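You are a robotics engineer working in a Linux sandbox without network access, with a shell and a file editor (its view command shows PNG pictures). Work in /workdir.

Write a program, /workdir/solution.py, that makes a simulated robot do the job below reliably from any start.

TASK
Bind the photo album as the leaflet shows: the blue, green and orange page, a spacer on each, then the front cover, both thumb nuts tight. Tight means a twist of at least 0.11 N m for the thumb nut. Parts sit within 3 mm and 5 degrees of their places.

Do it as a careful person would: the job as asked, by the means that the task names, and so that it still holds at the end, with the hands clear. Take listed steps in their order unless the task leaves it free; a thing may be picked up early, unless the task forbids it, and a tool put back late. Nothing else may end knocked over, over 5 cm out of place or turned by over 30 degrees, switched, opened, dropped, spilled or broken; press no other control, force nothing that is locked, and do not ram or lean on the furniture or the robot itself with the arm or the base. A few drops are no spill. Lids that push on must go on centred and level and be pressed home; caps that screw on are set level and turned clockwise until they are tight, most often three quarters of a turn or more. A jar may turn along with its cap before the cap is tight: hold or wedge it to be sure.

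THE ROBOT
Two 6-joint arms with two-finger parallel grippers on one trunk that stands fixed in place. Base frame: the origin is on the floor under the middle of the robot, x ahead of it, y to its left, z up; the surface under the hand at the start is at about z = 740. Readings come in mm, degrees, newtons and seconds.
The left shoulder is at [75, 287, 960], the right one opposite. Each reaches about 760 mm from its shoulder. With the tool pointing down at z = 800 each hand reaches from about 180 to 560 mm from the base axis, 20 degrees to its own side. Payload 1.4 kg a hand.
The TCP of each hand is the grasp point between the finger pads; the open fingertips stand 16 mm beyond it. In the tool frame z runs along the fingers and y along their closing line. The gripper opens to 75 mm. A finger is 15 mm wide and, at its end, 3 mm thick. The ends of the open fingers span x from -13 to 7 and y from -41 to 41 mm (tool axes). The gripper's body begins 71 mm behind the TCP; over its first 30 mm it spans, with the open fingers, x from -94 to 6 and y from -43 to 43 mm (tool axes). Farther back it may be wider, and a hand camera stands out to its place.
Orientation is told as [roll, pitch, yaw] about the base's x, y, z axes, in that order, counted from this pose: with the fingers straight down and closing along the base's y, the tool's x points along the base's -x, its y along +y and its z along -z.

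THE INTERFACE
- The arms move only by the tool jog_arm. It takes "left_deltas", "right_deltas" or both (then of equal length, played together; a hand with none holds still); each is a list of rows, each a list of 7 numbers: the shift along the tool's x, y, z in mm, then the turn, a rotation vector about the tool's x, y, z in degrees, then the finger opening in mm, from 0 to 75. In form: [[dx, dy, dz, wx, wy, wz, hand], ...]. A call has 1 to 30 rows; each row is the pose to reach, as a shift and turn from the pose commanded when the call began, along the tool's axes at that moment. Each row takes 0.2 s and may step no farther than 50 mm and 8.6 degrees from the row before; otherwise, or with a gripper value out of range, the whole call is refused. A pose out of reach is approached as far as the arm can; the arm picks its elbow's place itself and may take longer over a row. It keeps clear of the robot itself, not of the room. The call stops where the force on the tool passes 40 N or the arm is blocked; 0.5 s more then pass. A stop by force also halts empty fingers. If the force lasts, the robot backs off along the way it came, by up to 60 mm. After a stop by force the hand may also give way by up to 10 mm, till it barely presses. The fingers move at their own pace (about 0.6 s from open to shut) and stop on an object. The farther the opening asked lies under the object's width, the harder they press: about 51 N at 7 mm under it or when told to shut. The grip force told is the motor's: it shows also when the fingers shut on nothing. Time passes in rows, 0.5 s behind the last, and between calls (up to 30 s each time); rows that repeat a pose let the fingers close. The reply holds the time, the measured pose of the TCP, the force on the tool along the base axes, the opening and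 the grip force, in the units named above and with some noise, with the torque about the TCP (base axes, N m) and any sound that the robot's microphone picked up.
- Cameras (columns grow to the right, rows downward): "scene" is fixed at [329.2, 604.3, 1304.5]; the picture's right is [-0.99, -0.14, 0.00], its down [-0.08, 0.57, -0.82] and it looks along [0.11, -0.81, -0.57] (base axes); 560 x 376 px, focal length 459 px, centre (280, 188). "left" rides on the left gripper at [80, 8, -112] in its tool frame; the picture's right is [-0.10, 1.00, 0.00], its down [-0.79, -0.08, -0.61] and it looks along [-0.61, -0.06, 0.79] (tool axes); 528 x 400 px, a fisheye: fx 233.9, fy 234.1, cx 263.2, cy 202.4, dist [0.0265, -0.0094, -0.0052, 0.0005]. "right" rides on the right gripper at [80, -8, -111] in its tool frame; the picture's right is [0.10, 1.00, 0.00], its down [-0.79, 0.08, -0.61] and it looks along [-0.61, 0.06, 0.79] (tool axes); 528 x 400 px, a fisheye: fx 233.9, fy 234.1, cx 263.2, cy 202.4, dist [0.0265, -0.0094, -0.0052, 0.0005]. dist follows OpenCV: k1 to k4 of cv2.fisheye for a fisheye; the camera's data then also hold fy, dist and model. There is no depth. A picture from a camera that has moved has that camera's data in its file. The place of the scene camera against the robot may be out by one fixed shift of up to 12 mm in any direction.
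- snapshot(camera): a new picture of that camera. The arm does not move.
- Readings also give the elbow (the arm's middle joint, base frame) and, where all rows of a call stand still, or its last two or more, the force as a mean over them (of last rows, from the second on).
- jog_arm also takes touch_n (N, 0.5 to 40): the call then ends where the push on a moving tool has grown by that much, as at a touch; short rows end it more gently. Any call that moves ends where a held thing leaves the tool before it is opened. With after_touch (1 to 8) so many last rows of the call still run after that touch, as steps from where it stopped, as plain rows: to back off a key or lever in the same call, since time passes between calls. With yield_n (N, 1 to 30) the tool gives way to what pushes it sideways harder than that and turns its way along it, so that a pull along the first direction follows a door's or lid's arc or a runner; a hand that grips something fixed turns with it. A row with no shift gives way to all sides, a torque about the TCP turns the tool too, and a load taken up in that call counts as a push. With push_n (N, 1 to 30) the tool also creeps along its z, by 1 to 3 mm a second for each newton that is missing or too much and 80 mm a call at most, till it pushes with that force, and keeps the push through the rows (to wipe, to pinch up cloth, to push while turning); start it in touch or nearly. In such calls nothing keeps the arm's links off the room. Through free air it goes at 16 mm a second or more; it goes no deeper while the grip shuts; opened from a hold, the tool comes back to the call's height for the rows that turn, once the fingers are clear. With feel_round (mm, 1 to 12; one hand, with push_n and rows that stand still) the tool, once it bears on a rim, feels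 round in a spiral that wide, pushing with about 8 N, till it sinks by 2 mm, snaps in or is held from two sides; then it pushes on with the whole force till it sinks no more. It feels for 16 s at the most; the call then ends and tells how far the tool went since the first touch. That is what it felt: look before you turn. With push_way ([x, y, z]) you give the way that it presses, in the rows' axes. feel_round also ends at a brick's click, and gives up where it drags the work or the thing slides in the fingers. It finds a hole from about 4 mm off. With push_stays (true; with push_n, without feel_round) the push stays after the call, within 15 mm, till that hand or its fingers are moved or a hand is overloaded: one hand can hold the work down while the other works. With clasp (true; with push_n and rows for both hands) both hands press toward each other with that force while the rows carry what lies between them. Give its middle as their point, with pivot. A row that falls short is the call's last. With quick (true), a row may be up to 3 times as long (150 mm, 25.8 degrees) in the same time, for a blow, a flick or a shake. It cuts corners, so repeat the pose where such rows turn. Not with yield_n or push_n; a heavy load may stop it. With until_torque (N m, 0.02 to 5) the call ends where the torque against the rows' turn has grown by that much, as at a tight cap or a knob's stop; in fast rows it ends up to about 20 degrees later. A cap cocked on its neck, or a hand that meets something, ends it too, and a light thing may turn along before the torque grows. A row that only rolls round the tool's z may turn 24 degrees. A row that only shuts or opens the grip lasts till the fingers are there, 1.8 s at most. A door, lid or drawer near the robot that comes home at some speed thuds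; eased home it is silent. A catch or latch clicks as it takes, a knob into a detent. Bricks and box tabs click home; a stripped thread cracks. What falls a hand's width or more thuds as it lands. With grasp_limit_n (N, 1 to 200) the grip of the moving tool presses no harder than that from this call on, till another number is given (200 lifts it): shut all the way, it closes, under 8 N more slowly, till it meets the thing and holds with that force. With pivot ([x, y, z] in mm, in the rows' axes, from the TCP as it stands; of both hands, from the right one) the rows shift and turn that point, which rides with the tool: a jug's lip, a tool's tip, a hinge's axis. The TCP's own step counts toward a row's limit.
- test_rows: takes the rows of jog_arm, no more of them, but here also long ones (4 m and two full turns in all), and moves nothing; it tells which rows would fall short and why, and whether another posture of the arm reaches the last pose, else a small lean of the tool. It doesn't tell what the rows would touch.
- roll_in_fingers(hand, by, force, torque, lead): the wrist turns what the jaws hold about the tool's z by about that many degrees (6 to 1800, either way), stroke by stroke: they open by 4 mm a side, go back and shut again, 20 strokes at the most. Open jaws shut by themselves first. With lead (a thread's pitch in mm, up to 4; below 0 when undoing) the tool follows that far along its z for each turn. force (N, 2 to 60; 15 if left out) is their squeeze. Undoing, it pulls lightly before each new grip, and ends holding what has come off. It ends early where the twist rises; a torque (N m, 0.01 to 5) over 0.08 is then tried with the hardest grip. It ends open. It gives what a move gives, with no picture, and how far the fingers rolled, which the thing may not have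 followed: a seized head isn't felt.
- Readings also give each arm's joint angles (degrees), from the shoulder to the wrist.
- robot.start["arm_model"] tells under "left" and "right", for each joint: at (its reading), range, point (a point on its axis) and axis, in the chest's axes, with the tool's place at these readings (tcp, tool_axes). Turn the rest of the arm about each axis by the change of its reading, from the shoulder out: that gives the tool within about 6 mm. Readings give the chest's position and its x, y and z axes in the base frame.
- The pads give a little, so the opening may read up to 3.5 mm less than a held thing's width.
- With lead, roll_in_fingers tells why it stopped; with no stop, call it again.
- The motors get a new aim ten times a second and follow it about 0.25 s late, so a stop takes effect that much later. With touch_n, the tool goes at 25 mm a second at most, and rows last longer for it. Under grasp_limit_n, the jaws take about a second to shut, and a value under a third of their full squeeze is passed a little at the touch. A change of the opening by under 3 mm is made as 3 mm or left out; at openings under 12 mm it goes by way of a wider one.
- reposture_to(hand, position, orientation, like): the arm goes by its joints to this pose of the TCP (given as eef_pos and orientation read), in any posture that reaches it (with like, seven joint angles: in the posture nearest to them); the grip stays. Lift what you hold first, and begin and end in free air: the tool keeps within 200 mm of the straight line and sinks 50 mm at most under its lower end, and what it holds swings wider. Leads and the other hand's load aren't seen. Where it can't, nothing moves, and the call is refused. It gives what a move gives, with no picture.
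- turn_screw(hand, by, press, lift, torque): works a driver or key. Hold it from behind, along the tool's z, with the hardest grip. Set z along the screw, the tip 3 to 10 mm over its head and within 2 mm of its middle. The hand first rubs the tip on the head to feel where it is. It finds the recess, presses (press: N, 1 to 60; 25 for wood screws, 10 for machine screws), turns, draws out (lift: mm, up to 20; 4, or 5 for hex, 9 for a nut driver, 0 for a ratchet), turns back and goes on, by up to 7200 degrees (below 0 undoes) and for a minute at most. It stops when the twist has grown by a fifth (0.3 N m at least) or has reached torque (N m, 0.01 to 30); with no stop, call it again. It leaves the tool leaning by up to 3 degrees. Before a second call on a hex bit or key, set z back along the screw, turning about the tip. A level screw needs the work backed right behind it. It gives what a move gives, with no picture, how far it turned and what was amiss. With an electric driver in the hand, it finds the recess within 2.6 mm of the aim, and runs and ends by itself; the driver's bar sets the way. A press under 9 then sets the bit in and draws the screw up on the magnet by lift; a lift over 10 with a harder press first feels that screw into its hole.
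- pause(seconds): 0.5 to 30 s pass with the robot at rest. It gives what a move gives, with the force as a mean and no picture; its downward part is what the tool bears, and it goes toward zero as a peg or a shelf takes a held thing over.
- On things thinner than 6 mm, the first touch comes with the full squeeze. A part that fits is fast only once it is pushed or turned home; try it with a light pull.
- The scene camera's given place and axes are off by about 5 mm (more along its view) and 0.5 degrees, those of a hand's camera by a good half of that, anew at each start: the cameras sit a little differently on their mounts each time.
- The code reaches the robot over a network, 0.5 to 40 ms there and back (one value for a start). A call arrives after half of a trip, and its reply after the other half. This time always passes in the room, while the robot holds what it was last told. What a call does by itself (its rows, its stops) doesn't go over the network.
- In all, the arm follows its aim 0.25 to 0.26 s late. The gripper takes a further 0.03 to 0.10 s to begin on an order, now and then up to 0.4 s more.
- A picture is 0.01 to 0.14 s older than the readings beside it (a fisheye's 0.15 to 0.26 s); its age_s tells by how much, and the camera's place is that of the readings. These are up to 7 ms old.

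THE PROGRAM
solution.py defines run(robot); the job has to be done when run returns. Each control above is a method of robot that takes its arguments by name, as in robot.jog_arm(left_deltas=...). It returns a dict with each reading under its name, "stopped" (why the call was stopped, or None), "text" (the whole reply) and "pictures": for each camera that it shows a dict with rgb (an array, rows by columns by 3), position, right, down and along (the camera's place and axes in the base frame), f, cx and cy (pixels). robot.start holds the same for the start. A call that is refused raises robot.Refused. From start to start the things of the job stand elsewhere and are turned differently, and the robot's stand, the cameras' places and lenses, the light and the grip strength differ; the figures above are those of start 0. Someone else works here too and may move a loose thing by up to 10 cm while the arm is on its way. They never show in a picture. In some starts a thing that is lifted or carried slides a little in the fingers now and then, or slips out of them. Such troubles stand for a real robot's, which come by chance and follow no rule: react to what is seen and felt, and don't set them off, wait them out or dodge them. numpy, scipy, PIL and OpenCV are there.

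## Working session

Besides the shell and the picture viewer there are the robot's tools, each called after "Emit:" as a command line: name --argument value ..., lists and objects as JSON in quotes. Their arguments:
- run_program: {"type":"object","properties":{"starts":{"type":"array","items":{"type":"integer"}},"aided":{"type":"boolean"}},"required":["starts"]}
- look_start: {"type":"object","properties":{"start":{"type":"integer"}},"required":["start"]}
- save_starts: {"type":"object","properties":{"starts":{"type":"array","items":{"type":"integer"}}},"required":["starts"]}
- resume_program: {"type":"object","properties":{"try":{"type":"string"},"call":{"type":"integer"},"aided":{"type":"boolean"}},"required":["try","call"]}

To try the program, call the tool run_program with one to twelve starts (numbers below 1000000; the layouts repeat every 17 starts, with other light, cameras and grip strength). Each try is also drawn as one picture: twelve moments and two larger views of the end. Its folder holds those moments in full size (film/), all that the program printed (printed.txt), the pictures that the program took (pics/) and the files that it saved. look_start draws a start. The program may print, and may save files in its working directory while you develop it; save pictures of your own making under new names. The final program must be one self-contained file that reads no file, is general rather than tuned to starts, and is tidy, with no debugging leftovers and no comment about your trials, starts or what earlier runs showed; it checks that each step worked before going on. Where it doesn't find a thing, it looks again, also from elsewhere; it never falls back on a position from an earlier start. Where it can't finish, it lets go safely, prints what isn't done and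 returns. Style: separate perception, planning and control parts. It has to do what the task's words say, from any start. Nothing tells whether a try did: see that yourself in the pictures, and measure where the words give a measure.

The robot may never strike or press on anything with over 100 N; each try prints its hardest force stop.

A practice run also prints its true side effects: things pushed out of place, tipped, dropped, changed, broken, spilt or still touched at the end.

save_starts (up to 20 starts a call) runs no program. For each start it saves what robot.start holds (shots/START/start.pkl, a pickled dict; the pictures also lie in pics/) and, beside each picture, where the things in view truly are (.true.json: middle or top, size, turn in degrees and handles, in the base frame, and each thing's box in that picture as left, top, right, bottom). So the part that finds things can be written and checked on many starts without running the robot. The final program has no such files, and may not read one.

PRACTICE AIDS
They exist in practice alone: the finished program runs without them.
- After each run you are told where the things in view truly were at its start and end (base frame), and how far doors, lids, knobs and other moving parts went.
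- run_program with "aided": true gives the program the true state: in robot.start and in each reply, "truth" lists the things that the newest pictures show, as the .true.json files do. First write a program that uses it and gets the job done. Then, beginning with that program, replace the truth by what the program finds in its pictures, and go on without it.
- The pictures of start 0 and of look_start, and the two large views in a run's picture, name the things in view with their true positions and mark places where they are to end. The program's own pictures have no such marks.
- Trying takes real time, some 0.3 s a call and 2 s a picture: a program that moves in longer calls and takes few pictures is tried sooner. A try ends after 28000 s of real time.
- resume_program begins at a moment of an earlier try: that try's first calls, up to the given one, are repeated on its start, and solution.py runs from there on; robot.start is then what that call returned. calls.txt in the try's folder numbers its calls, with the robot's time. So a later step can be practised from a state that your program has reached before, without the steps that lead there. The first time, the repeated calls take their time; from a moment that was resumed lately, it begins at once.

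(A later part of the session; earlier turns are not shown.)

```bash
cd /workdir; cat dev/p6_arm.py; cat dev/p5_plan.py
```

```text
# ======================================================================
# Control: one arm
# ======================================================================

class Arm:
    """Moves an arm to true poses. Its joints stick, so exact poses are come at with a run-up from one side."""
    LAG = np.array([0.11, 0.45, 0.3, 0.35, 0.32, 0.19])
    RUN_UP = np.array([0.8, 1.6, 1.6, 1.6, 1.2, 1.0])
    TOUCH = 4.5  # N

    def __init__(self, robot, side):
        self.robot, self.side = robot, side
        chest = pose_of(np.array(robot.start['chest axes']).T, robot.start['chest position'])
        self.chain = Chain(robot.start['arm_model'][side], chest)
        self.bias = Bias(self.chain)
        self.note(robot.start)
        self.aim, self.grip, self.sense, self.sag = self.joints, 75.0, np.ones(6), np.zeros(6)
        self.parked = False
        camera = Picture(robot.start['pictures'][side]).told_pose
        self.gripper = Gripper(inverse(self.chain.forward(self.joints)) @ camera)

    def note(self, reply):
        told = pose_of(tool_rotation(*reply[f'{self.side}_orientation']), reply[f'{self.side}_eef_pos'])
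        rounded = np.array(reply[f'{self.side}_joint angles'])[self.chain.used]
        exact = self.chain.solve(told, rounded)
        self.joints = rounded if exact is None else exact
        self.opening = reply[f'{self.side}_opening']
        self.force = np.array(reply[f'{self.side}_wrist_force'])
        self.twist = reply[f'{self.side}_ft_torque'][2]

    @property
    def pose(self):
        return self.bias.true_pose(self.joints)

    @property
    def camera(self):
        return self.pose @ self.gripper.mount

    def picture(self):
        picture = Picture(self.robot.snapshot(camera=self.side)['pictures'][self.side])
        trace('snapshot', self, None)  # dev
        self.gripper.mask(picture, self.opening)
        return picture

    def joints_for(self, pose):
        """The joint angles to command for a pose, with allowance for how the arm has lately sagged."""
        joints = self.bias.joints_for(pose, self.chain.zero)
        if joints is None or np.any(joints < self.chain.low) or np.any(joints > self.chain.high):
            raise Trouble(f'the {self.side} arm does not reach {np.round(pose[:3, 3])}')
        return joints - self.sag

    def send(self, aims, expected=None, **options):
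        """Plays one row for each set of joint angles. Gives True if the `expected` stop came."""
        self.parked = False
        for first in range(0, len(aims), 30):
            command = inverse(self.chain.forward(self.aim))
            steps = [command @ self.chain.forward(aim) for aim in aims[first:first + 30]]
            rows = [[*map(float, np.r_[step[:3, 3], rotvec_of(step)]), float(self.grip)] for step in steps]
            try:
                reply = self.robot.jog_arm(**{f'{self.side}_deltas': rows}, **options)
            except self.robot.Refused as refusal:
                raise Trouble(f'the {self.side} arm refused a move: {refusal}')
            self.note(reply)
            stop = reply['stopped'] or ('fell short of a pose' if 'out of reach' in reply['text'] else None)
            self.aim = self.joints if stop else aims[first + len(rows) - 1]
            trace('jog', self, reply, rows=len(rows))  # dev
            if stop and expected and expected in stop:
                return True
            if stop:
                raise Trouble(f'the {self.side} arm {stop}')
        return False

    def line(self, start, end, pace):
        """Joint angles, row by row, that take the TCP straight from one posture to another at `pace` mm a row."""
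        poses = [self.chain.forward(joints) for joints in np.linspace(start, end, 5)]
        way = (poses[-1] - poses[0])[:3, 3]
        angle = sum(np.linalg.norm(difference(b, a)[3:]) for a, b in zip(poses, poses[1:]))
        count = int(np.ceil(max(np.linalg.norm(way) / pace, angle / 5.5, np.abs(end - start).max() / 5, 1)))
        shares = np.arange(1, count) / count
        if pace > 10:
            shares = (shares + 0.5 - 0.5 * np.cos(np.pi * shares)) / 2
        aims = []
        for share in shares:
            between = start + share * (end - start)
            aim = self.chain.solve(pose_of(self.chain.forward(between)[:3, :3], poses[0][:3, 3] + share * way), between)
            aims.append(between if aim is None else aim)
        return aims + [end]

    def aims_for(self, poses):
        """Joint angles to command for a row of poses, each a little beyond by what the joint will lag."""
        aims, last = [], self.aim
        for pose in poses:
            joints = self.joints_for(pose)
            aims.append(joints + self.LAG * np.tanh((joints - last) / 0.5))
            last = joints
        return aims

    def go(self, legs):
        """Goes through (joint angles, pace) legs and comes to rest."""
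        aims = [self.aim]
        for aim, pace in legs:
            aims += self.line(aims[-1], aim, pace)
        self.send(aims[1:] + aims[-1:])

    def move(self, *poses, pace=28.0):
        self.go([(aim, pace) for aim in self.aims_for(poses)])

    def settle(self, pose, via=()):
        """Comes down on a pose in free air so that each joint's friction acts the same way every time."""
        joints = self.joints_for(pose)
        rise = self.joints_for(shifted(pose, z=8)) - joints
        self.sense = np.r_[1, np.sign(rise[1:4]), 1, 1]
        aim = joints - self.LAG * self.sense
        above = aim + rise + self.RUN_UP * self.sense
        self.go([(on_way, 28.0) for on_way in self.aims_for(via)] + [(above, 20.0)] * 3 + [(aim, 2.5)])
        if self.force[2] > self.TOUCH:
            self.sag = np.zeros(6)
            raise Trouble(f'the {self.side} hand has come down on something')
        drift = self.joints - joints - self.sag
        self.sag = np.clip(self.sag + drift * (0.4 if np.abs(drift).max() < 0.6 else 0.8), -3.0, 3.0)
        say('    settled', drift, 'sag', self.sag, self.force)  # dev

    def sink(self, pose, pace=2.0):
        """Goes on downward after settle()."""
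        self.go([(self.joints_for(pose) - self.LAG * self.sense, pace)])

    def set_grip(self, opening):
        self.grip = opening
        self.send([self.aim] * 2)

    def swing(self, poses, grip, **options):
        """Sets the grip, then goes quickly through poses that are a row apart."""
        self.grip = grip
        return self.send([self.aim] + self.aims_for(poses), quick=True, **options)

    def rise(self):
        here = self.pose
        if here[2, 3] < TRAVEL_Z - 3:
            self.move(shifted(here, z=min(15, TRAVEL_Z - here[2, 3])), raised(here), pace=10)

    def park(self):
        if not self.parked:
            outward = 1 if self.side == 'left' else -1
            self.move(raised(self.pose), pose_of(tool_rotation(0, 0, 20 * outward), (270, 400 * outward, 960)))
            self.parked = True


# ======================================================================
# Planning: grasps, carries, places to put things down, and views
# ======================================================================

FINGERTIP = 15.6
TRAVEL_Z = MAT_Z + POST_TOP + 47
FINGER_ROOM, LEAST_ROOM = 18.0, 8.0
LEANS, TURNING_LEANS = (0, 7, 14, 21, 28, 35, -10), (0, 7, 14)

# For each kind: the handle's middle on the face that it stands on, its width, the yaws at which the
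# fingers can close on it, and the turns about the upright that make no difference to the part.
Handle = namedtuple('Handle', 'foot width yaws turns')
HANDLES = {
    'blue': Handle((-12, -4, 3), 26.0, range(0, 360, 15), (0,)),
    'green': Handle((-12, -4, 3), 24.5, range(0, 360, 90), (0,)),
    'orange': Handle((-12, -4, 3), 26.0, range(30, 360, 60), (0,)),
    'front': Handle((13, -8, 4), 38.0, (0, 180), (0,)),
    'spacer': Handle((0, 0, 0), 18.0, (0, 180), (0, 180)),
    'nut': Handle((0, 0, 1.5), 20.0, range(0, 360, 30), range(0, 360, 30)),
}

# An arm takes a part with a grasp and brings it to `end`, which is on the posts or on the way there.
Carry = namedtuple('Carry', 'cost arm grasp end')


def grasp_pose(kind, yaw, lean):
    """The tool's pose in a part's frame, with the fingertips just clear of the face under the handle."""
    rotation = tool_rotation(0, -lean, yaw)
    contact = np.array([1.3 + 0.1 * lean, 0, FINGERTIP])
    lowest = min((rotation @ ((x, 0, FINGERTIP) - contact))[2] for x in (-3.9, 6.8))
    return pose_of(rotation, np.add(HANDLES[kind].foot, (0, 0, 1.0 - lowest)) - rotation @ contact)


def raised(tool):
    return shifted(tool, z=max(0.0, TRAVEL_Z - tool[2, 3]))


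@cache
def hand_underside(width, room):
    """Points under the camera and the fingers, which widen upward, as they open by `room` round a handle."""
    x, y = np.mgrid[-46:10:2, -room / 2:24:2].reshape(2, -1)
    z = np.minimum(np.interp(x + 1.5, *Gripper.PAD_EDGE[::-1, ::2].T), np.interp(y - 1.5, *Gripper.BACK_EDGE[:, 1:].T))
    finger = np.c_[x, y + (width + room) / 2, z]
    camera = [(x, y, -85) for x in range(60, 106, 3) for y in range(-36, 37, 3)]
    return np.vstack([finger, finger * (1, -1, 1), camera])


def hindered(relief, kind, tool, room):
    """Whether something stands where the fingers or the camera are to be."""
    points = apply(tool, hand_underside(HANDLES[kind].width, room))
    return np.any(relief.under(points) > points[:, 2] + 1.0)


def free_racks(relief, kind):
    """Poses at which a page or a cover can lie on a rack."""
    poses = [relief.board @ flat_pose(x, y, RACK_HEIGHT, yaw) for x, y in RACKS for yaw in range(0, 360, 30)]
    return [pose for pose in poses if kind not in ('nut', 'spacer')
            and relief.under(apply(pose, footprint(kind))).max() < pose[2, 3] + 0.5]


def free_mat(relief, kind):
    """Poses at which a part can lie on the bare mat, with room round it."""
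    inner, outer = footprint(kind), footprint(kind, 16 if kind in ('nut', 'spacer') else 5)
    poses = [relief.board @ flat_pose(x, y, 0, yaw) for x in range(-115, 116, 15) for y in range(-280, 281, 15)
             for yaw in ((0,) if kind == 'nut' else (0, 90))]
    return [pose for pose in poses if relief.under(apply(pose, outer)).max() < MAT_Z + 0.5
            and relief.under(apply(pose, inner)).min() > MAT_Z - 0.5]


def grasp_costs(arms, kind, pose, relief=None):
    """{(arm, yaw, lean): cost} of the grasps with which a part can be reached at this pose, and lifted."""
    costs = {}
    for yaw in HANDLES[kind].yaws:
        for lean in LEANS:
            tool = pose @ grasp_pose(kind, yaw, lean)
            quarters = abs(heading_of(tool)) / 90
            extra = max(quarters, quarters ** 2) + (tilt_of(tool) / 20) ** 2
            if relief and hindered(relief, kind, tool, FINGER_ROOM):
                extra += 20 if hindered(relief, kind, tool, LEAST_ROOM) else 4
            for arm in arms:
                strain = arm.bias.strain(tool)
                if strain < np.inf:
                    strain += arm.bias.strain(raised(tool))
                if strain < np.inf:
                    costs[arm, yaw, lean] = strain / 2 + extra
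    return costs


def step_aside(scene, kind, tool):
    """The shift from a pose over the posts to one at which the held part does not hide their tips from the camera."""
    if kind == 'nut':
        return turn([0, 0, heading_of(tool)]) @ (17, 0, 0)
    return scene.poses['back'][:3, :3] @ (0, -30, 0)


def threading_costs(arms, scene, name):
    """The costs of the grasps with which a part can be put on the posts, and a nut be given a quarter turn."""
    kind, goal, costs = kind_of(name), scene.goal(name), {}
    reachable = grasp_costs(arms, kind, goal)
    for (arm, yaw, lean), cost in reachable.items():
        tool = goal @ grasp_pose(kind, yaw, lean)
        can_turn = lean in TURNING_LEANS and all((arm, (yaw - by) % 360, lean) in reachable for by in (30, 60, 90))
        aside = raised(shifted(tool, *step_aside(scene, kind, tool)))
        if (kind != 'nut' or can_turn) and arm.bias.strain(aside) < np.inf:
            costs[arm, yaw, lean] = cost + (max(0, lean - 14) / 5) ** 2
    return costs


def best_carry(kind, at_start, at_end, end):
    best = Carry(np.inf, None, None, None)
    for (arm, yaw, lean), cost in at_start.items():
        for twist in HANDLES[kind].turns:
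            total = cost + at_end.get((arm, (yaw + twist) % 360, lean), np.inf)
            if total < best.cost:
                best = Carry(total, arm, grasp_pose(kind, yaw, lean), end @ flat_pose(0, 0, 0, twist))
    return best


def plan_carry(arms, scene, name, failed):
    """The next carry that brings a part towards its goal, and whether it ends there. Where no grasp of
    either hand suits both ends, the part is put down on the way, to be taken anew. Grasps like those of
    the `failed` carries count as worse."""
    kind, start, goal = kind_of(name), scene.poses[name], scene.goal(name)
    relief = Relief(scene.without(name))
    at_start = grasp_costs(arms, kind, start, None if scene.on_posts(name) else relief)
    for (arm, yaw, lean), carry in product(at_start, failed):
        unlike = np.linalg.norm(difference(grasp_pose(kind, yaw, lean), carry.grasp)[3:])
        at_start[arm, yaw, lean] += 2.0 * (arm is carry.arm) * np.exp(-unlike / 20)
    at_goal = threading_costs(arms, scene, name)
    best, direct = best_carry(kind, at_start, at_goal, goal), True
    detour = 4.0
    if best.cost > detour + min(at_start.values(), default=0) + min(at_goal.values(), default=0):
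        on_mat = sorted(free_mat(relief, kind),
                        key=lambda pose: max(np.linalg.norm((pose[:3, 3] - arm.chain.points[0])[:2]) for arm in arms))
        for place in free_racks(relief, kind) + on_mat[:24:3]:
            at_place = grasp_costs(arms, kind, place)
            first, second = best_carry(kind, at_start, at_place, place), best_carry(kind, at_place, at_goal, goal)
            if first.cost + second.cost + detour < best.cost:
                best, direct = first._replace(cost=first.cost + second.cost + detour), False
    if best.arm is None:
        raise Trouble(f'no hand can bring {name} to its place')
    return best, direct


def nearest_rest(arm, scene):
    """The nearest free place at which an arm can put down what it holds."""
    here, kind = scene.poses[scene.held], kind_of(scene.held)
    relief = Relief(scene.without(scene.held))
    places = [place @ flat_pose(0, 0, 0, twist) for place in free_racks(relief, kind) + free_mat(relief, kind)
              for twist in HANDLES[kind].turns]
    for place in sorted(places, key=lambda place: np.linalg.norm(difference(place, here))):
        tool = place @ inverse(scene.in_hand)
        if arm.bias.strain(tool) + arm.bias.strain(raised(tool)) < 8:
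            return place
    raise Trouble(f'there is no place to put down {scene.held}')


class Turning:
    """How a hand turns a nut: in strokes from the `first` heading to the `last`, fingertips clear of the cover."""

    def __init__(self, arm, seat, lean, first=0.0, last=0.0):
        self.arm, self.seat, self.lean, self.first, self.last = arm, seat, lean, first, last

    def tool(self, heading):
        return flat_pose(*self.seat[:2, 3], self.seat[2, 3] + 2.0, heading) @ grasp_pose('nut', 0, self.lean)

    def arc(self, start, end, pace):
        return [self.tool(heading) for heading in np.linspace(start, end, int(abs(end - start) / pace) + 2)[1:]]


def plan_turning(arms, seat):
    headings, options = np.arange(-165, 166, 15), []
    for arm in arms:
        for lean in TURNING_LEANS:
            tools = [Turning(arm, seat, lean).tool(heading) for heading in headings]
            strains = np.array([arm.bias.strain(tool) + arm.bias.strain(raised(tool)) for tool in tools]) / 2
            options += [(strains[k:k + count].max() + (lean / 7) ** 2 - count,
                         Turning(arm, seat, lean, headings[k + count - 1], headings[k]))
                        for count in range(7, 14) for k in range(len(headings) - count + 1)]
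    cost, turning = min(options, key=lambda option: option[0])
    if cost == np.inf:
        raise Trouble('no hand can turn the nut')
    return turning


def plan_view(arms, point, height):
    """An arm and a tool pose `height` above the mat, from which the camera looks past the fingertips at a point."""
    options = []
    for arm in arms:
        for yaw in range(-60, 61, 20):
            for lean in (0, 12, 24, -12, -24):
                rotation = tool_rotation(0, -lean, yaw)
                sight = rotation @ -arm.gripper.mount[:3, 3]
                tool = pose_of(rotation, (point[0], point[1], MAT_Z) + sight * height / sight[2])
                options.append((arm.bias.strain(tool) + abs(yaw) / 60 + (lean / 14) ** 2, arm, tool))
    cost, arm, tool = min(options, key=lambda option: option[0])
    if cost == np.inf:
        raise Trouble(f'no camera can be aimed at {np.round(point[:2])}')
    return arm, tool


def search_points(scene, name, attempt):
    """Where to look for a part, with the fingertips a little beyond it: round where it was last seen,
    beginning elsewhere at each attempt, and then all over the board."""
    near = scene.poses[name][:3, 3] + np.roll([(60, 0, 0), (40, 90, 0), (40, -90, 0), (-20, 0, 0)], -attempt, axis=0)
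    return [*near, *apply(scene.poses['board'], [(x, y, 0) for y in (0, -260, 260) for x in (-40, 120)])]
```

```bash
cd /workdir; grep -n "=====" runs/029_start420/detail.txt | head -30; sed -n '/put on green/,$p' runs/029_start420/detail.txt | head -120 | cut -c1-260
```

```text
1:[0 0s] ===== find the kit
3:[0 0s] ===== calibrate the left hand
8:[11 14s] ===== calibrate the right hand
13:[22 29s] ===== put on blue
60:[59 137s] ===== put on spacer1
86:[80 176s] ===== put on green
116:[96 225s] ===== put on green
137:[111 257s] ===== put on green
158:[126 290s] ===== put on green
176:[139 318s] ===== put on green
197:[154 359s] ===== put on green
215:[167 396s] ===== put on green
236:[182 438s] ===== put on green
245:[189 463s] ===== put on green
276:[206 519s] ===== put on green
[80 176s] ===== put on green
[83 185s]   look l cam [-3.8  0.1  1.9 -0.4 -0.3  0.3] room 1428 0.6
[83 185s]   candidate green [542.47 203.11 756.23] 1.16 0.4 [229.     0.56   0.93   0.9    0.84]
[83 185s]   candidate green [542.47 203.11 756.23] 1.16 0.4 [229.     0.56   0.93   0.9    0.84]
[83 185s]   candidate green [542.64 203.05 756.02] 0.95 0.04 [228.     0.55   0.93   0.9    0.84]
[83 185s]   candidate green [542.37 203.1  756.21] 1.11 0.22 [231.     0.51   0.93   0.9    0.84]
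[83 185s]   candidate green [542.37 203.1  756.21] 1.11 0.22 [231.     0.51   0.93   0.9    0.84]
[83 185s]   candidate green [542.63 203.01 756.02] 0.93 0.04 [228.     0.54   0.93   0.9    0.84]
[83 185s]   candidate green [542.62 203.05 756.17] 1.06 0.4 [231.     0.59   0.93   0.9    0.84]
[83 185s]   candidate green [519.83 204.87 781.38] 1.14 6.04 [217.     0.38   0.93   0.84   0.77]
[83 185s]   candidate green [542.64 203.02 756.02] 0.91 0.04 [226.     0.55   0.93   0.9    0.84]
[83 185s]   candidate green [542.9  203.06 755.94] 0.93 0.08 [233.     0.57   0.93   0.9    0.84]
[83 185s] found green [542.9  203.06 755.94] 0.93 0.08 moved [-0.59  0.66 -0.06  0.05 -0.05  0.32]
[83 185s] carry left 4.03 direct [397.27  -4.5  765.  ] 0.7 lean 14.0 heading 0.93 0.7
[84 203s]     settled [-0.02  0.23  0.1   0.02 -0.19 -0.23] sag [-0.01  0.09  0.04  0.01 -0.08 -0.09] [-3.3  0.5  0.3]
[85 203s]   look l cam [-1.  -1.6  0.   0.2 -0.7 -0. ] room 744 0.61 | green [ 0.1 -0.6  0.1 -0.   0.  -0.1] [280.     0.62   0.94   0.93] 
[85 203s] grasp miss [-1.25 -0.74 -1.08  0.12 -0.34 -0.13]
[86 207s]     settled [ 0.13 -0.74  0.5  -0.15  0.27  0.34] sag [ 0.1  -0.5   0.44 -0.11  0.14  0.18] [-0.3 -0.3  2.6]
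[87 207s]   look l cam [-0.2  0.9 -0.7 -0.1  0.8 -0.2] room 681 0.61 | green [-0.3  0.1  0.1 -0.  -0.   0.1] [261.     0.61   0.95   0.93] 
[87 207s] grasp miss [-0.79 -0.53  1.96 -0.03  0.4  -0.06]
[88 212s]     settled [-0.07 -0.17 -0.08  0.09 -0.23 -0.21] sag [ 0.07 -0.57  0.41 -0.08  0.05  0.1 ] [-0.8  0.   3.4]
[89 212s]   look l cam [-0.4 -0.2  0.1 -0.  -0.1 -0.1] room 677 0.61 | green [ 0.  -0.2  0.1  0.   0.  -0.1] [262.     0.6    0.95   0.93] 
[89 212s] grasp miss [ 0.28 -0.29  2.13 -0.22 -0.23 -0.21]
[90 216s]     settled [-0.03 -0.33  0.17 -0.1  -0.08  0.01] sag [ 0.06 -0.7   0.48 -0.11  0.01  0.1 ] [ 0.8 -0.7  2.5]
[91 216s]   look l cam [ 0.3  0.2  0.  -0.   0.1  0.1] room 677 0.61 | green [0.  0.1 0.1 0.  0.  0.1] [263.     0.62   0.95   0.93] 
[91 216s] grasp miss [ 0.72  0.08  2.   -0.15 -0.15 -0.01]
[92 220s]     settled [-0.01 -0.3   0.17 -0.11  0.03  0.21] sag [ 0.05 -0.82  0.54 -0.16  0.02  0.18] [-0.4 -0.4  4.5]
[93 220s]   look l cam [ 0.1 -0.   0.1  0.   0.  -0.1] room 665 0.61 | green [-0.1 -0.1  0.1 -0.  -0.  -0. ] [261.     0.61   0.95   0.93] 
[93 220s] grasp miss [ 0.75 -0.23  1.99 -0.04 -0.23  0.17]
[93 220s] PRINT Trying to put on green: the fingers do not get round green
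[96 225s] ===== put on green
[96 225s] carry left 5.98 direct [397.27  -4.5  765.  ] 0.7 lean 21.0 heading 0.85 0.7
[97 231s]     settled [-0.02  0.67  0.29 -0.39 -0.1  -0.23] sag [ 0.04 -0.29  0.78 -0.47 -0.05 -0.  ] [ 0.2  1.  -0.5]
[98 231s]   look l cam [-0.2  0.3 -0.   0.1 -0.  -0.1] room 714 0.62 | green [ 0.1  0.1  0.  -0.   0.   0. ] [282.     0.62   0.94   0.93] 
[98 231s] grasp miss [-2.13  0.67 -7.03  0.25  0.55 -0.37]
[99 235s]     settled [-0.1   0.39 -0.37  0.15  0.09 -0.03] sag [-0.01 -0.13  0.63 -0.41 -0.02 -0.02] [-4.   1.4 -0.5]
[100 235s]   look l cam [ 0.6 -0.1  1.  -0.3 -0.3 -0. ] room 713 0.61 | green [ 0.  -0.   0.1 -0.   0.  -0.1] [291.     0.61   0.94   0.92] 
[100 235s] grasp miss [ 1.49  0.62 -0.06 -0.16 -0.17  0.13]
[101 240s]     settled [ 0.03 -0.28 -0.17 -0.01  0.08  0.09] sag [ 0.01 -0.24  0.56 -0.42  0.01  0.02] [0.6 0.1 1.5]
[102 240s]   look l cam [-0.9  0.1 -0.8  0.2  0.3  0. ] room 661 0.62 | green [-0.1 -0.1  0.   0.   0.  -0. ] [266.     0.62   0.95   0.93] 
[102 240s] grasp miss [ 0.69 -0.05  1.95  0.18 -0.16  0.09]
[103 244s]     settled [ 0.11 -0.03 -0.48  0.46  0.12  0.03] sag [ 0.05 -0.25  0.37 -0.23  0.06  0.03] [ 0.9 -0.9  2.4]
[104 244s]   look l cam [ 0.2  0.1 -0.2 -0.1  0.1  0. ] room 664 0.62 | green [-0.1  0.1 -0.   0.   0.1  0. ] [266.     0.61   0.95   0.93] 
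[104 244s] grasp miss [ 0.98 -0.89  1.89  0.02 -0.01 -0.02]
[105 248s]     settled [-0.1   0.03 -0.38  0.31 -0.15  0.06] sag [ 0.01 -0.24  0.22 -0.11 -0.    0.05] [-3.6  1.   1.1]
[106 248s]   look l cam [-0.2 -0.7  0.1  0.4 -0.2  0.1] room 660 0.63 | green [ 0.1 -0.  -0.  -0.   0.1 -0. ] [267.     0.61   0.95   0.93] 
[106 248s] grasp miss [ 0.89  0.25  1.89  0.22 -0.24  0.21]
[107 253s]     settled [ 0.01 -0.15 -0.19  0.3  -0.01  0.12] sag [ 0.01 -0.3   0.14  0.01 -0.01  0.1 ] [-0.8  0.   2.4]
[108 253s]   look l cam [ 0.   0.3 -0.1 -0.1  0.  -0.1] room 665 0.63 | green [ 0.1 -0.1  0.1  0.   0.1 -0. ] [264.     0.63   0.95   0.93] 
[108 253s] grasp miss [ 0.22 -0.2   1.88 -0.16 -0.02  0.01]
[108 253s] PRINT Trying to put on green: the fingers do not get round green
[111 257s] ===== put on green
[111 257s] carry left 7.59 direct [397.27  -4.5  765.  ] 0.7 lean 14.0 heading 0.75 0.7
[112 263s]     settled [-0.01  0.46  0.5  -0.36  0.05  0.05] sag [ 0.01 -0.12  0.34 -0.13  0.01  0.12] [0.7 0.1 0.5]
[113 263s]   look l cam [-0.   0.2 -0.3 -0.2  0.1  0.2] room 735 0.63 | green [0.4 0.1 0.1 0.  0.  0. ] [277.     0.64   0.94   0.93] 
[113 263s] grasp miss [-2.67  0.62 -6.75 -0.09  0.69  0.2 ]
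[114 268s]     settled [ 0.03 -0.42  0.91 -0.8   0.01  0.04] sag [ 0.03 -0.46  1.07 -0.78  0.03  0.15] [0.6 0.5 0.1]
[115 268s]   look l cam [-0.   0.4  0.  -0.1  0.   0. ] room 738 0.62 | green [-0.1  0.1  0.  -0.   0.   0. ] [287.     0.63   0.94   0.92] 
[115 268s] grasp miss [ 0.24 -0.1  -0.31 -0.14 -0.3   0.03]
[116 272s]     settled [ 0.02 -0.09 -0.34  0.52 -0.11 -0.21] sag [ 0.04 -0.49  0.94 -0.57 -0.02  0.07] [-0.7 -0.1  3. ]
[117 272s]   look l cam [-0.1 -0.  -0.1 -0.   0.1  0. ] room 672 0.62 | green [-0.2 -0.1  0.1  0.   0.   0. ] [257.     0.61   0.95   0.93] 
[117 272s] grasp miss [-0.28 -0.19  2.01 -0.03  0.18 -0.26]
[118 276s]     settled [ 0.05 -0.11 -0.2   0.13  0.19 -0.  ] sag [ 0.06 -0.54  0.86 -0.52  0.06  0.06] [0.3 0.2 1.5]
[119 276s]   look l cam [ 0.1  0.7  0.2 -0.  -0.  -0.1] room 674 0.62 | green [0.1 0.  0.  0.  0.  0. ] [264.     0.63   0.95   0.93] 
[119 276s] grasp miss [ 0.87  0.39  2.07  0.12 -0.23 -0.08]
[120 280s]     settled [-0.02 -0.3   0.13 -0.04  0.09  0.16] sag [ 0.05 -0.66  0.91 -0.54  0.1   0.13] [-1.3  0.6  1.7]
[121 280s]   look l cam [-0.1 -0.3 -0.   0.  -0.   0. ] room 667 0.62 | green [-0.1  0.   0.  -0.   0.   0. ] [261.     0.61   0.95   0.93] 
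[121 280s] grasp miss [ 0.56 -0.04  2.04  0.01 -0.23  0.19]
[122 285s]     settled [-0.05  0.36 -1.17  0.99 -0.37 -0.26] sag [ 0.01 -0.37 -0.02  0.25 -0.2  -0.08] [-0.5  0.1  2.6]
[123 285s]   look l cam [ 0.2 -0.5  0.1  0.  -0.   0.1] room 675 0.61 | green [ 0.1  0.1 -0.   0.1 -0.   0. ] [259.     0.62   0.95   0.93] 
[123 285s] grasp miss [ 0.47 -0.95  2.   -0.22  0.25 -0.23]
[123 285s] PRINT Trying to put on green: the fingers do not get round green
[126 290s] ===== put on green
[126 290s] carry left 9.41 direct [397.27  -4.5  765.  ] 0.7 lean 21.0 heading 0.9 0.7
[127 296s]     settled [ 0.04 -0.04  0.89 -0.89  0.45  0.04] sag [ 0.04 -0.4   0.69 -0.46  0.16 -0.05] [-0.1 -0.3  0.4]
[128 296s]   look l cam [ 0.4 -0.1  0.2  0.   0.  -0.2] room 710 0.63 | green [ 0.  -0.2  0.1 -0.   0.  -0.1] [284.     0.62   0.94   0.92] 
[128 296s] grasp miss [-0.42  0.97 -3.22  0.43 -0.11  0.13]
[129 300s]     settled [-0.03 -0.06 -0.3   0.17 -0.32 -0.08] sag [ 0.03 -0.43  0.57 -0.39  0.03 -0.08] [ 0.1 -1.   1.1]
[130 300s]   look l cam [-0.3 -0.   0.1  0.  -0.  -0. ] room 675 0.63 | green [-0.1  0.   0.   0.   0.   0.1] [267.     0.62   0.95   0.93] 
[130 300s] grasp miss [ 0.93 -0.9   2.05 -0.29 -0.15 -0.26]
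[131 304s]     settled [ 0.04 -0.21  0.04  0.05  0.13  0.08] sag [ 0.04 -0.51  0.58 -0.37  0.08 -0.05] [-0.6  0.1  1.6]
[132 304s]   look l cam [-0.  -0.   0.3  0.  -0.   0. ] room 663 0.62 | green [ 0.  -0.1  0.  -0.   0.  -0.1] [265.     0.62   0.95   0.93] 
[132 304s] grasp miss [ 0.21 -0.02  1.95  0.06 -0.17  0.19]
[133 309s]     settled [-0.07 -0.11 -0.23  0.31 -0.25 -0.11] sag [ 0.02 -0.55  0.49 -0.25 -0.02 -0.09] [-4.1  0.8  1.6]
[134 309s]   look l cam [ 0.1  0.2  0.3 -0.1  0.  -0. ] room 667 0.62 | green [-0.   0.   0.1 -0.   0.   0. ] [265.     0.63   0.95   0.93] 
[134 309s] grasp miss [ 0.42  0.01  2.01 -0.25  0.07 -0.18]
[135 313s]     settled [ 0.12 -0.04 -0.42  0.38  0.21  0.23] sag [ 0.07 -0.57  0.33 -0.09  0.07  0.  ] [-1.4  0.2  4.4]
[136 313s]   look l cam [ 0.1 -0.  -0.2  0.   0.   0. ] room 660 0.61 | green [ 0. -0.  0.  0.  0. -0.] [265.     0.6    0.95   0.93] 
[136 313s] grasp miss [ 0.8  -0.78  1.88  0.14 -0.09  0.2 ]
[136 313s] PRINT Trying to put on green: the fingers do not get round green
[139 318s] ===== put on green
[139 318s] carry left 10.89 direct [397.27  -4.5  765.  ] 0.7 lean 14.0 heading 0.75 0.7
[140 333s]     settled [-0.06  0.41  0.67 -0.69 -0.07  0.04] sag [ 0.02 -0.24  0.87 -0.65  0.01  0.03] [-0.7  0.1  0.1]
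[141 333s]   look l cam [-0.4  0.1 -0.5  0.  -0.   0.1] room 729 0.63 | green [0.3 0.2 0.1 0.  0.  0.1] [276.     0.63   0.94   0.93] 
[141 333s] grasp miss [-2.1   0.88 -7.    0.05  0.36  0.14]
[142 337s]     settled [ 0.05 -0.3   0.58 -0.38  0.2   0.08] sag [ 0.04 -0.36  1.1  -0.8   0.09  0.06] [ 0.2 -0.4  0.2]
[143 337s]   look l cam [ 0.3  0.1 -0.3 -0.1 -0.  -0. ] room 729 0.62 | green [ 0.   0.   0.1  0.   0.  -0. ] [284.     0.62   0.94   0.92] 
[143 337s] grasp miss [ 0.03 -0.01 -0.25  0.05 -0.14  0.07]
[144 341s]     settled [-0.05 -0.06 -0.32  0.23 -0.02 -0.11] sag [ 0.02 -0.39  0.97 -0.71  0.08  0.02] [ 0.  -0.4  3.7]
[145 341s]   look l cam [-0.1 -0.3  0.2  0.   0.  -0.1] room 669 0.62 | green [-0.2 -0.1  0.1 -0.   0.   0. ] [261.     0.62   0.95   0.93] 
[145 341s] grasp miss [ 0.89 -0.03  2.11  0.01 -0.1  -0.12]
[146 345s]     settled [-0.04 -0.15 -0.14  0.07 -0.05  0.03] sag [ 0.   -0.45  0.91 -0.68  0.07  0.03] [-0.2  0.7  1.4]
[147 345s]   look l cam [-0.1  0.4  0.1 -0.1 -0.1  0.2] room 666 0.62 | green [-0.1  0.   0.1  0.   0.   0. ] [264.     0.62   0.95   0.93] 
[147 345s] grasp miss [ 1.05  0.55  2.22 -0.17 -0.28  0.19]
[148 350s]     settled [ 0.07  0.11 -0.73  0.64 -0.04  0.19] sag [ 0.06 -0.36  0.33 -0.17  0.03  0.18] [ 0.4 -1.4  3.8]
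[149 350s]   look l cam [ 0.1 -0.2 -0.2  0.1  0.  -0.1] room 672 0.61 | green [ 0.1  0.1  0.   0.  -0.   0. ] [260.     0.61   0.95   0.93] 
[149 350s] grasp miss [ 0.44 -1.34  1.98 -0.02  0.07  0.  ]
[150 354s]     settled [ 0.04  0.02 -0.5   0.49  0.19 -0.05] sag [ 0.08 -0.35  0.13  0.03  0.11  0.16] [-0.2 -0.1  1.5]
[151 354s]   look l cam [-0.3 -0.2 -0.1 -0.  -0.  -0. ] room 673 0.61 | green [-0. -0.  0.  0. -0.  0.] [263.     0.61   0.95   0.93] 
[151 354s] grasp miss [ 0.16 -0.13  1.97  0.15 -0.06 -0.09]
[151 354s] PRINT Trying to put on green: the fingers do not get round green
[154 359s] ===== put on green
[154 359s] carry left 12.84 direct [397.27  -4.5  765.  ] 0.7 lean 21.0 heading 0.89 0.7
[155 374s]     settled [ 0.03  0.19  0.57 -0.51 -0.03 -0.2 ] sag [ 0.09 -0.28  0.35 -0.18  0.09  0.08] [-0.9  0.2 -0.2]
[156 374s]   look l cam [ 0.5 -0.1  0.3  0.1  0.  -0.1] room 721 0.62 | green [ 0.  -0.1  0.  -0.   0.1 -0.1] [288.     0.6    0.94   0.92] 
[156 374s] grasp miss [-1.06  0.02 -3.85  0.15  0.27 -0.23]
[157 378s]     settled [-0.11 -0.14 -0.14  0.12 -0.12  0.01] sag [ 0.04 -0.33  0.3  -0.13  0.05  0.09] [ 0.6 -0.7  1.9]
[158 378s]   look l cam [-0.2  0.3  0.1  0.  -0.  -0.1] room 664 0.62 | green [-0.1 -0.2  0.   0.   0.  -0.1] [267.     0.61   0.95   0.93] 
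[158 378s] grasp miss [ 0.83  0.77  1.97 -0.11 -0.17  0.06]
[159 382s]     settled [ 0.04 -0.16 -0.13  0.14  0.12  0.03] sag [ 0.06 -0.4   0.25 -0.07  0.1   0.1 ] [0.1 0.4 3.4]
```

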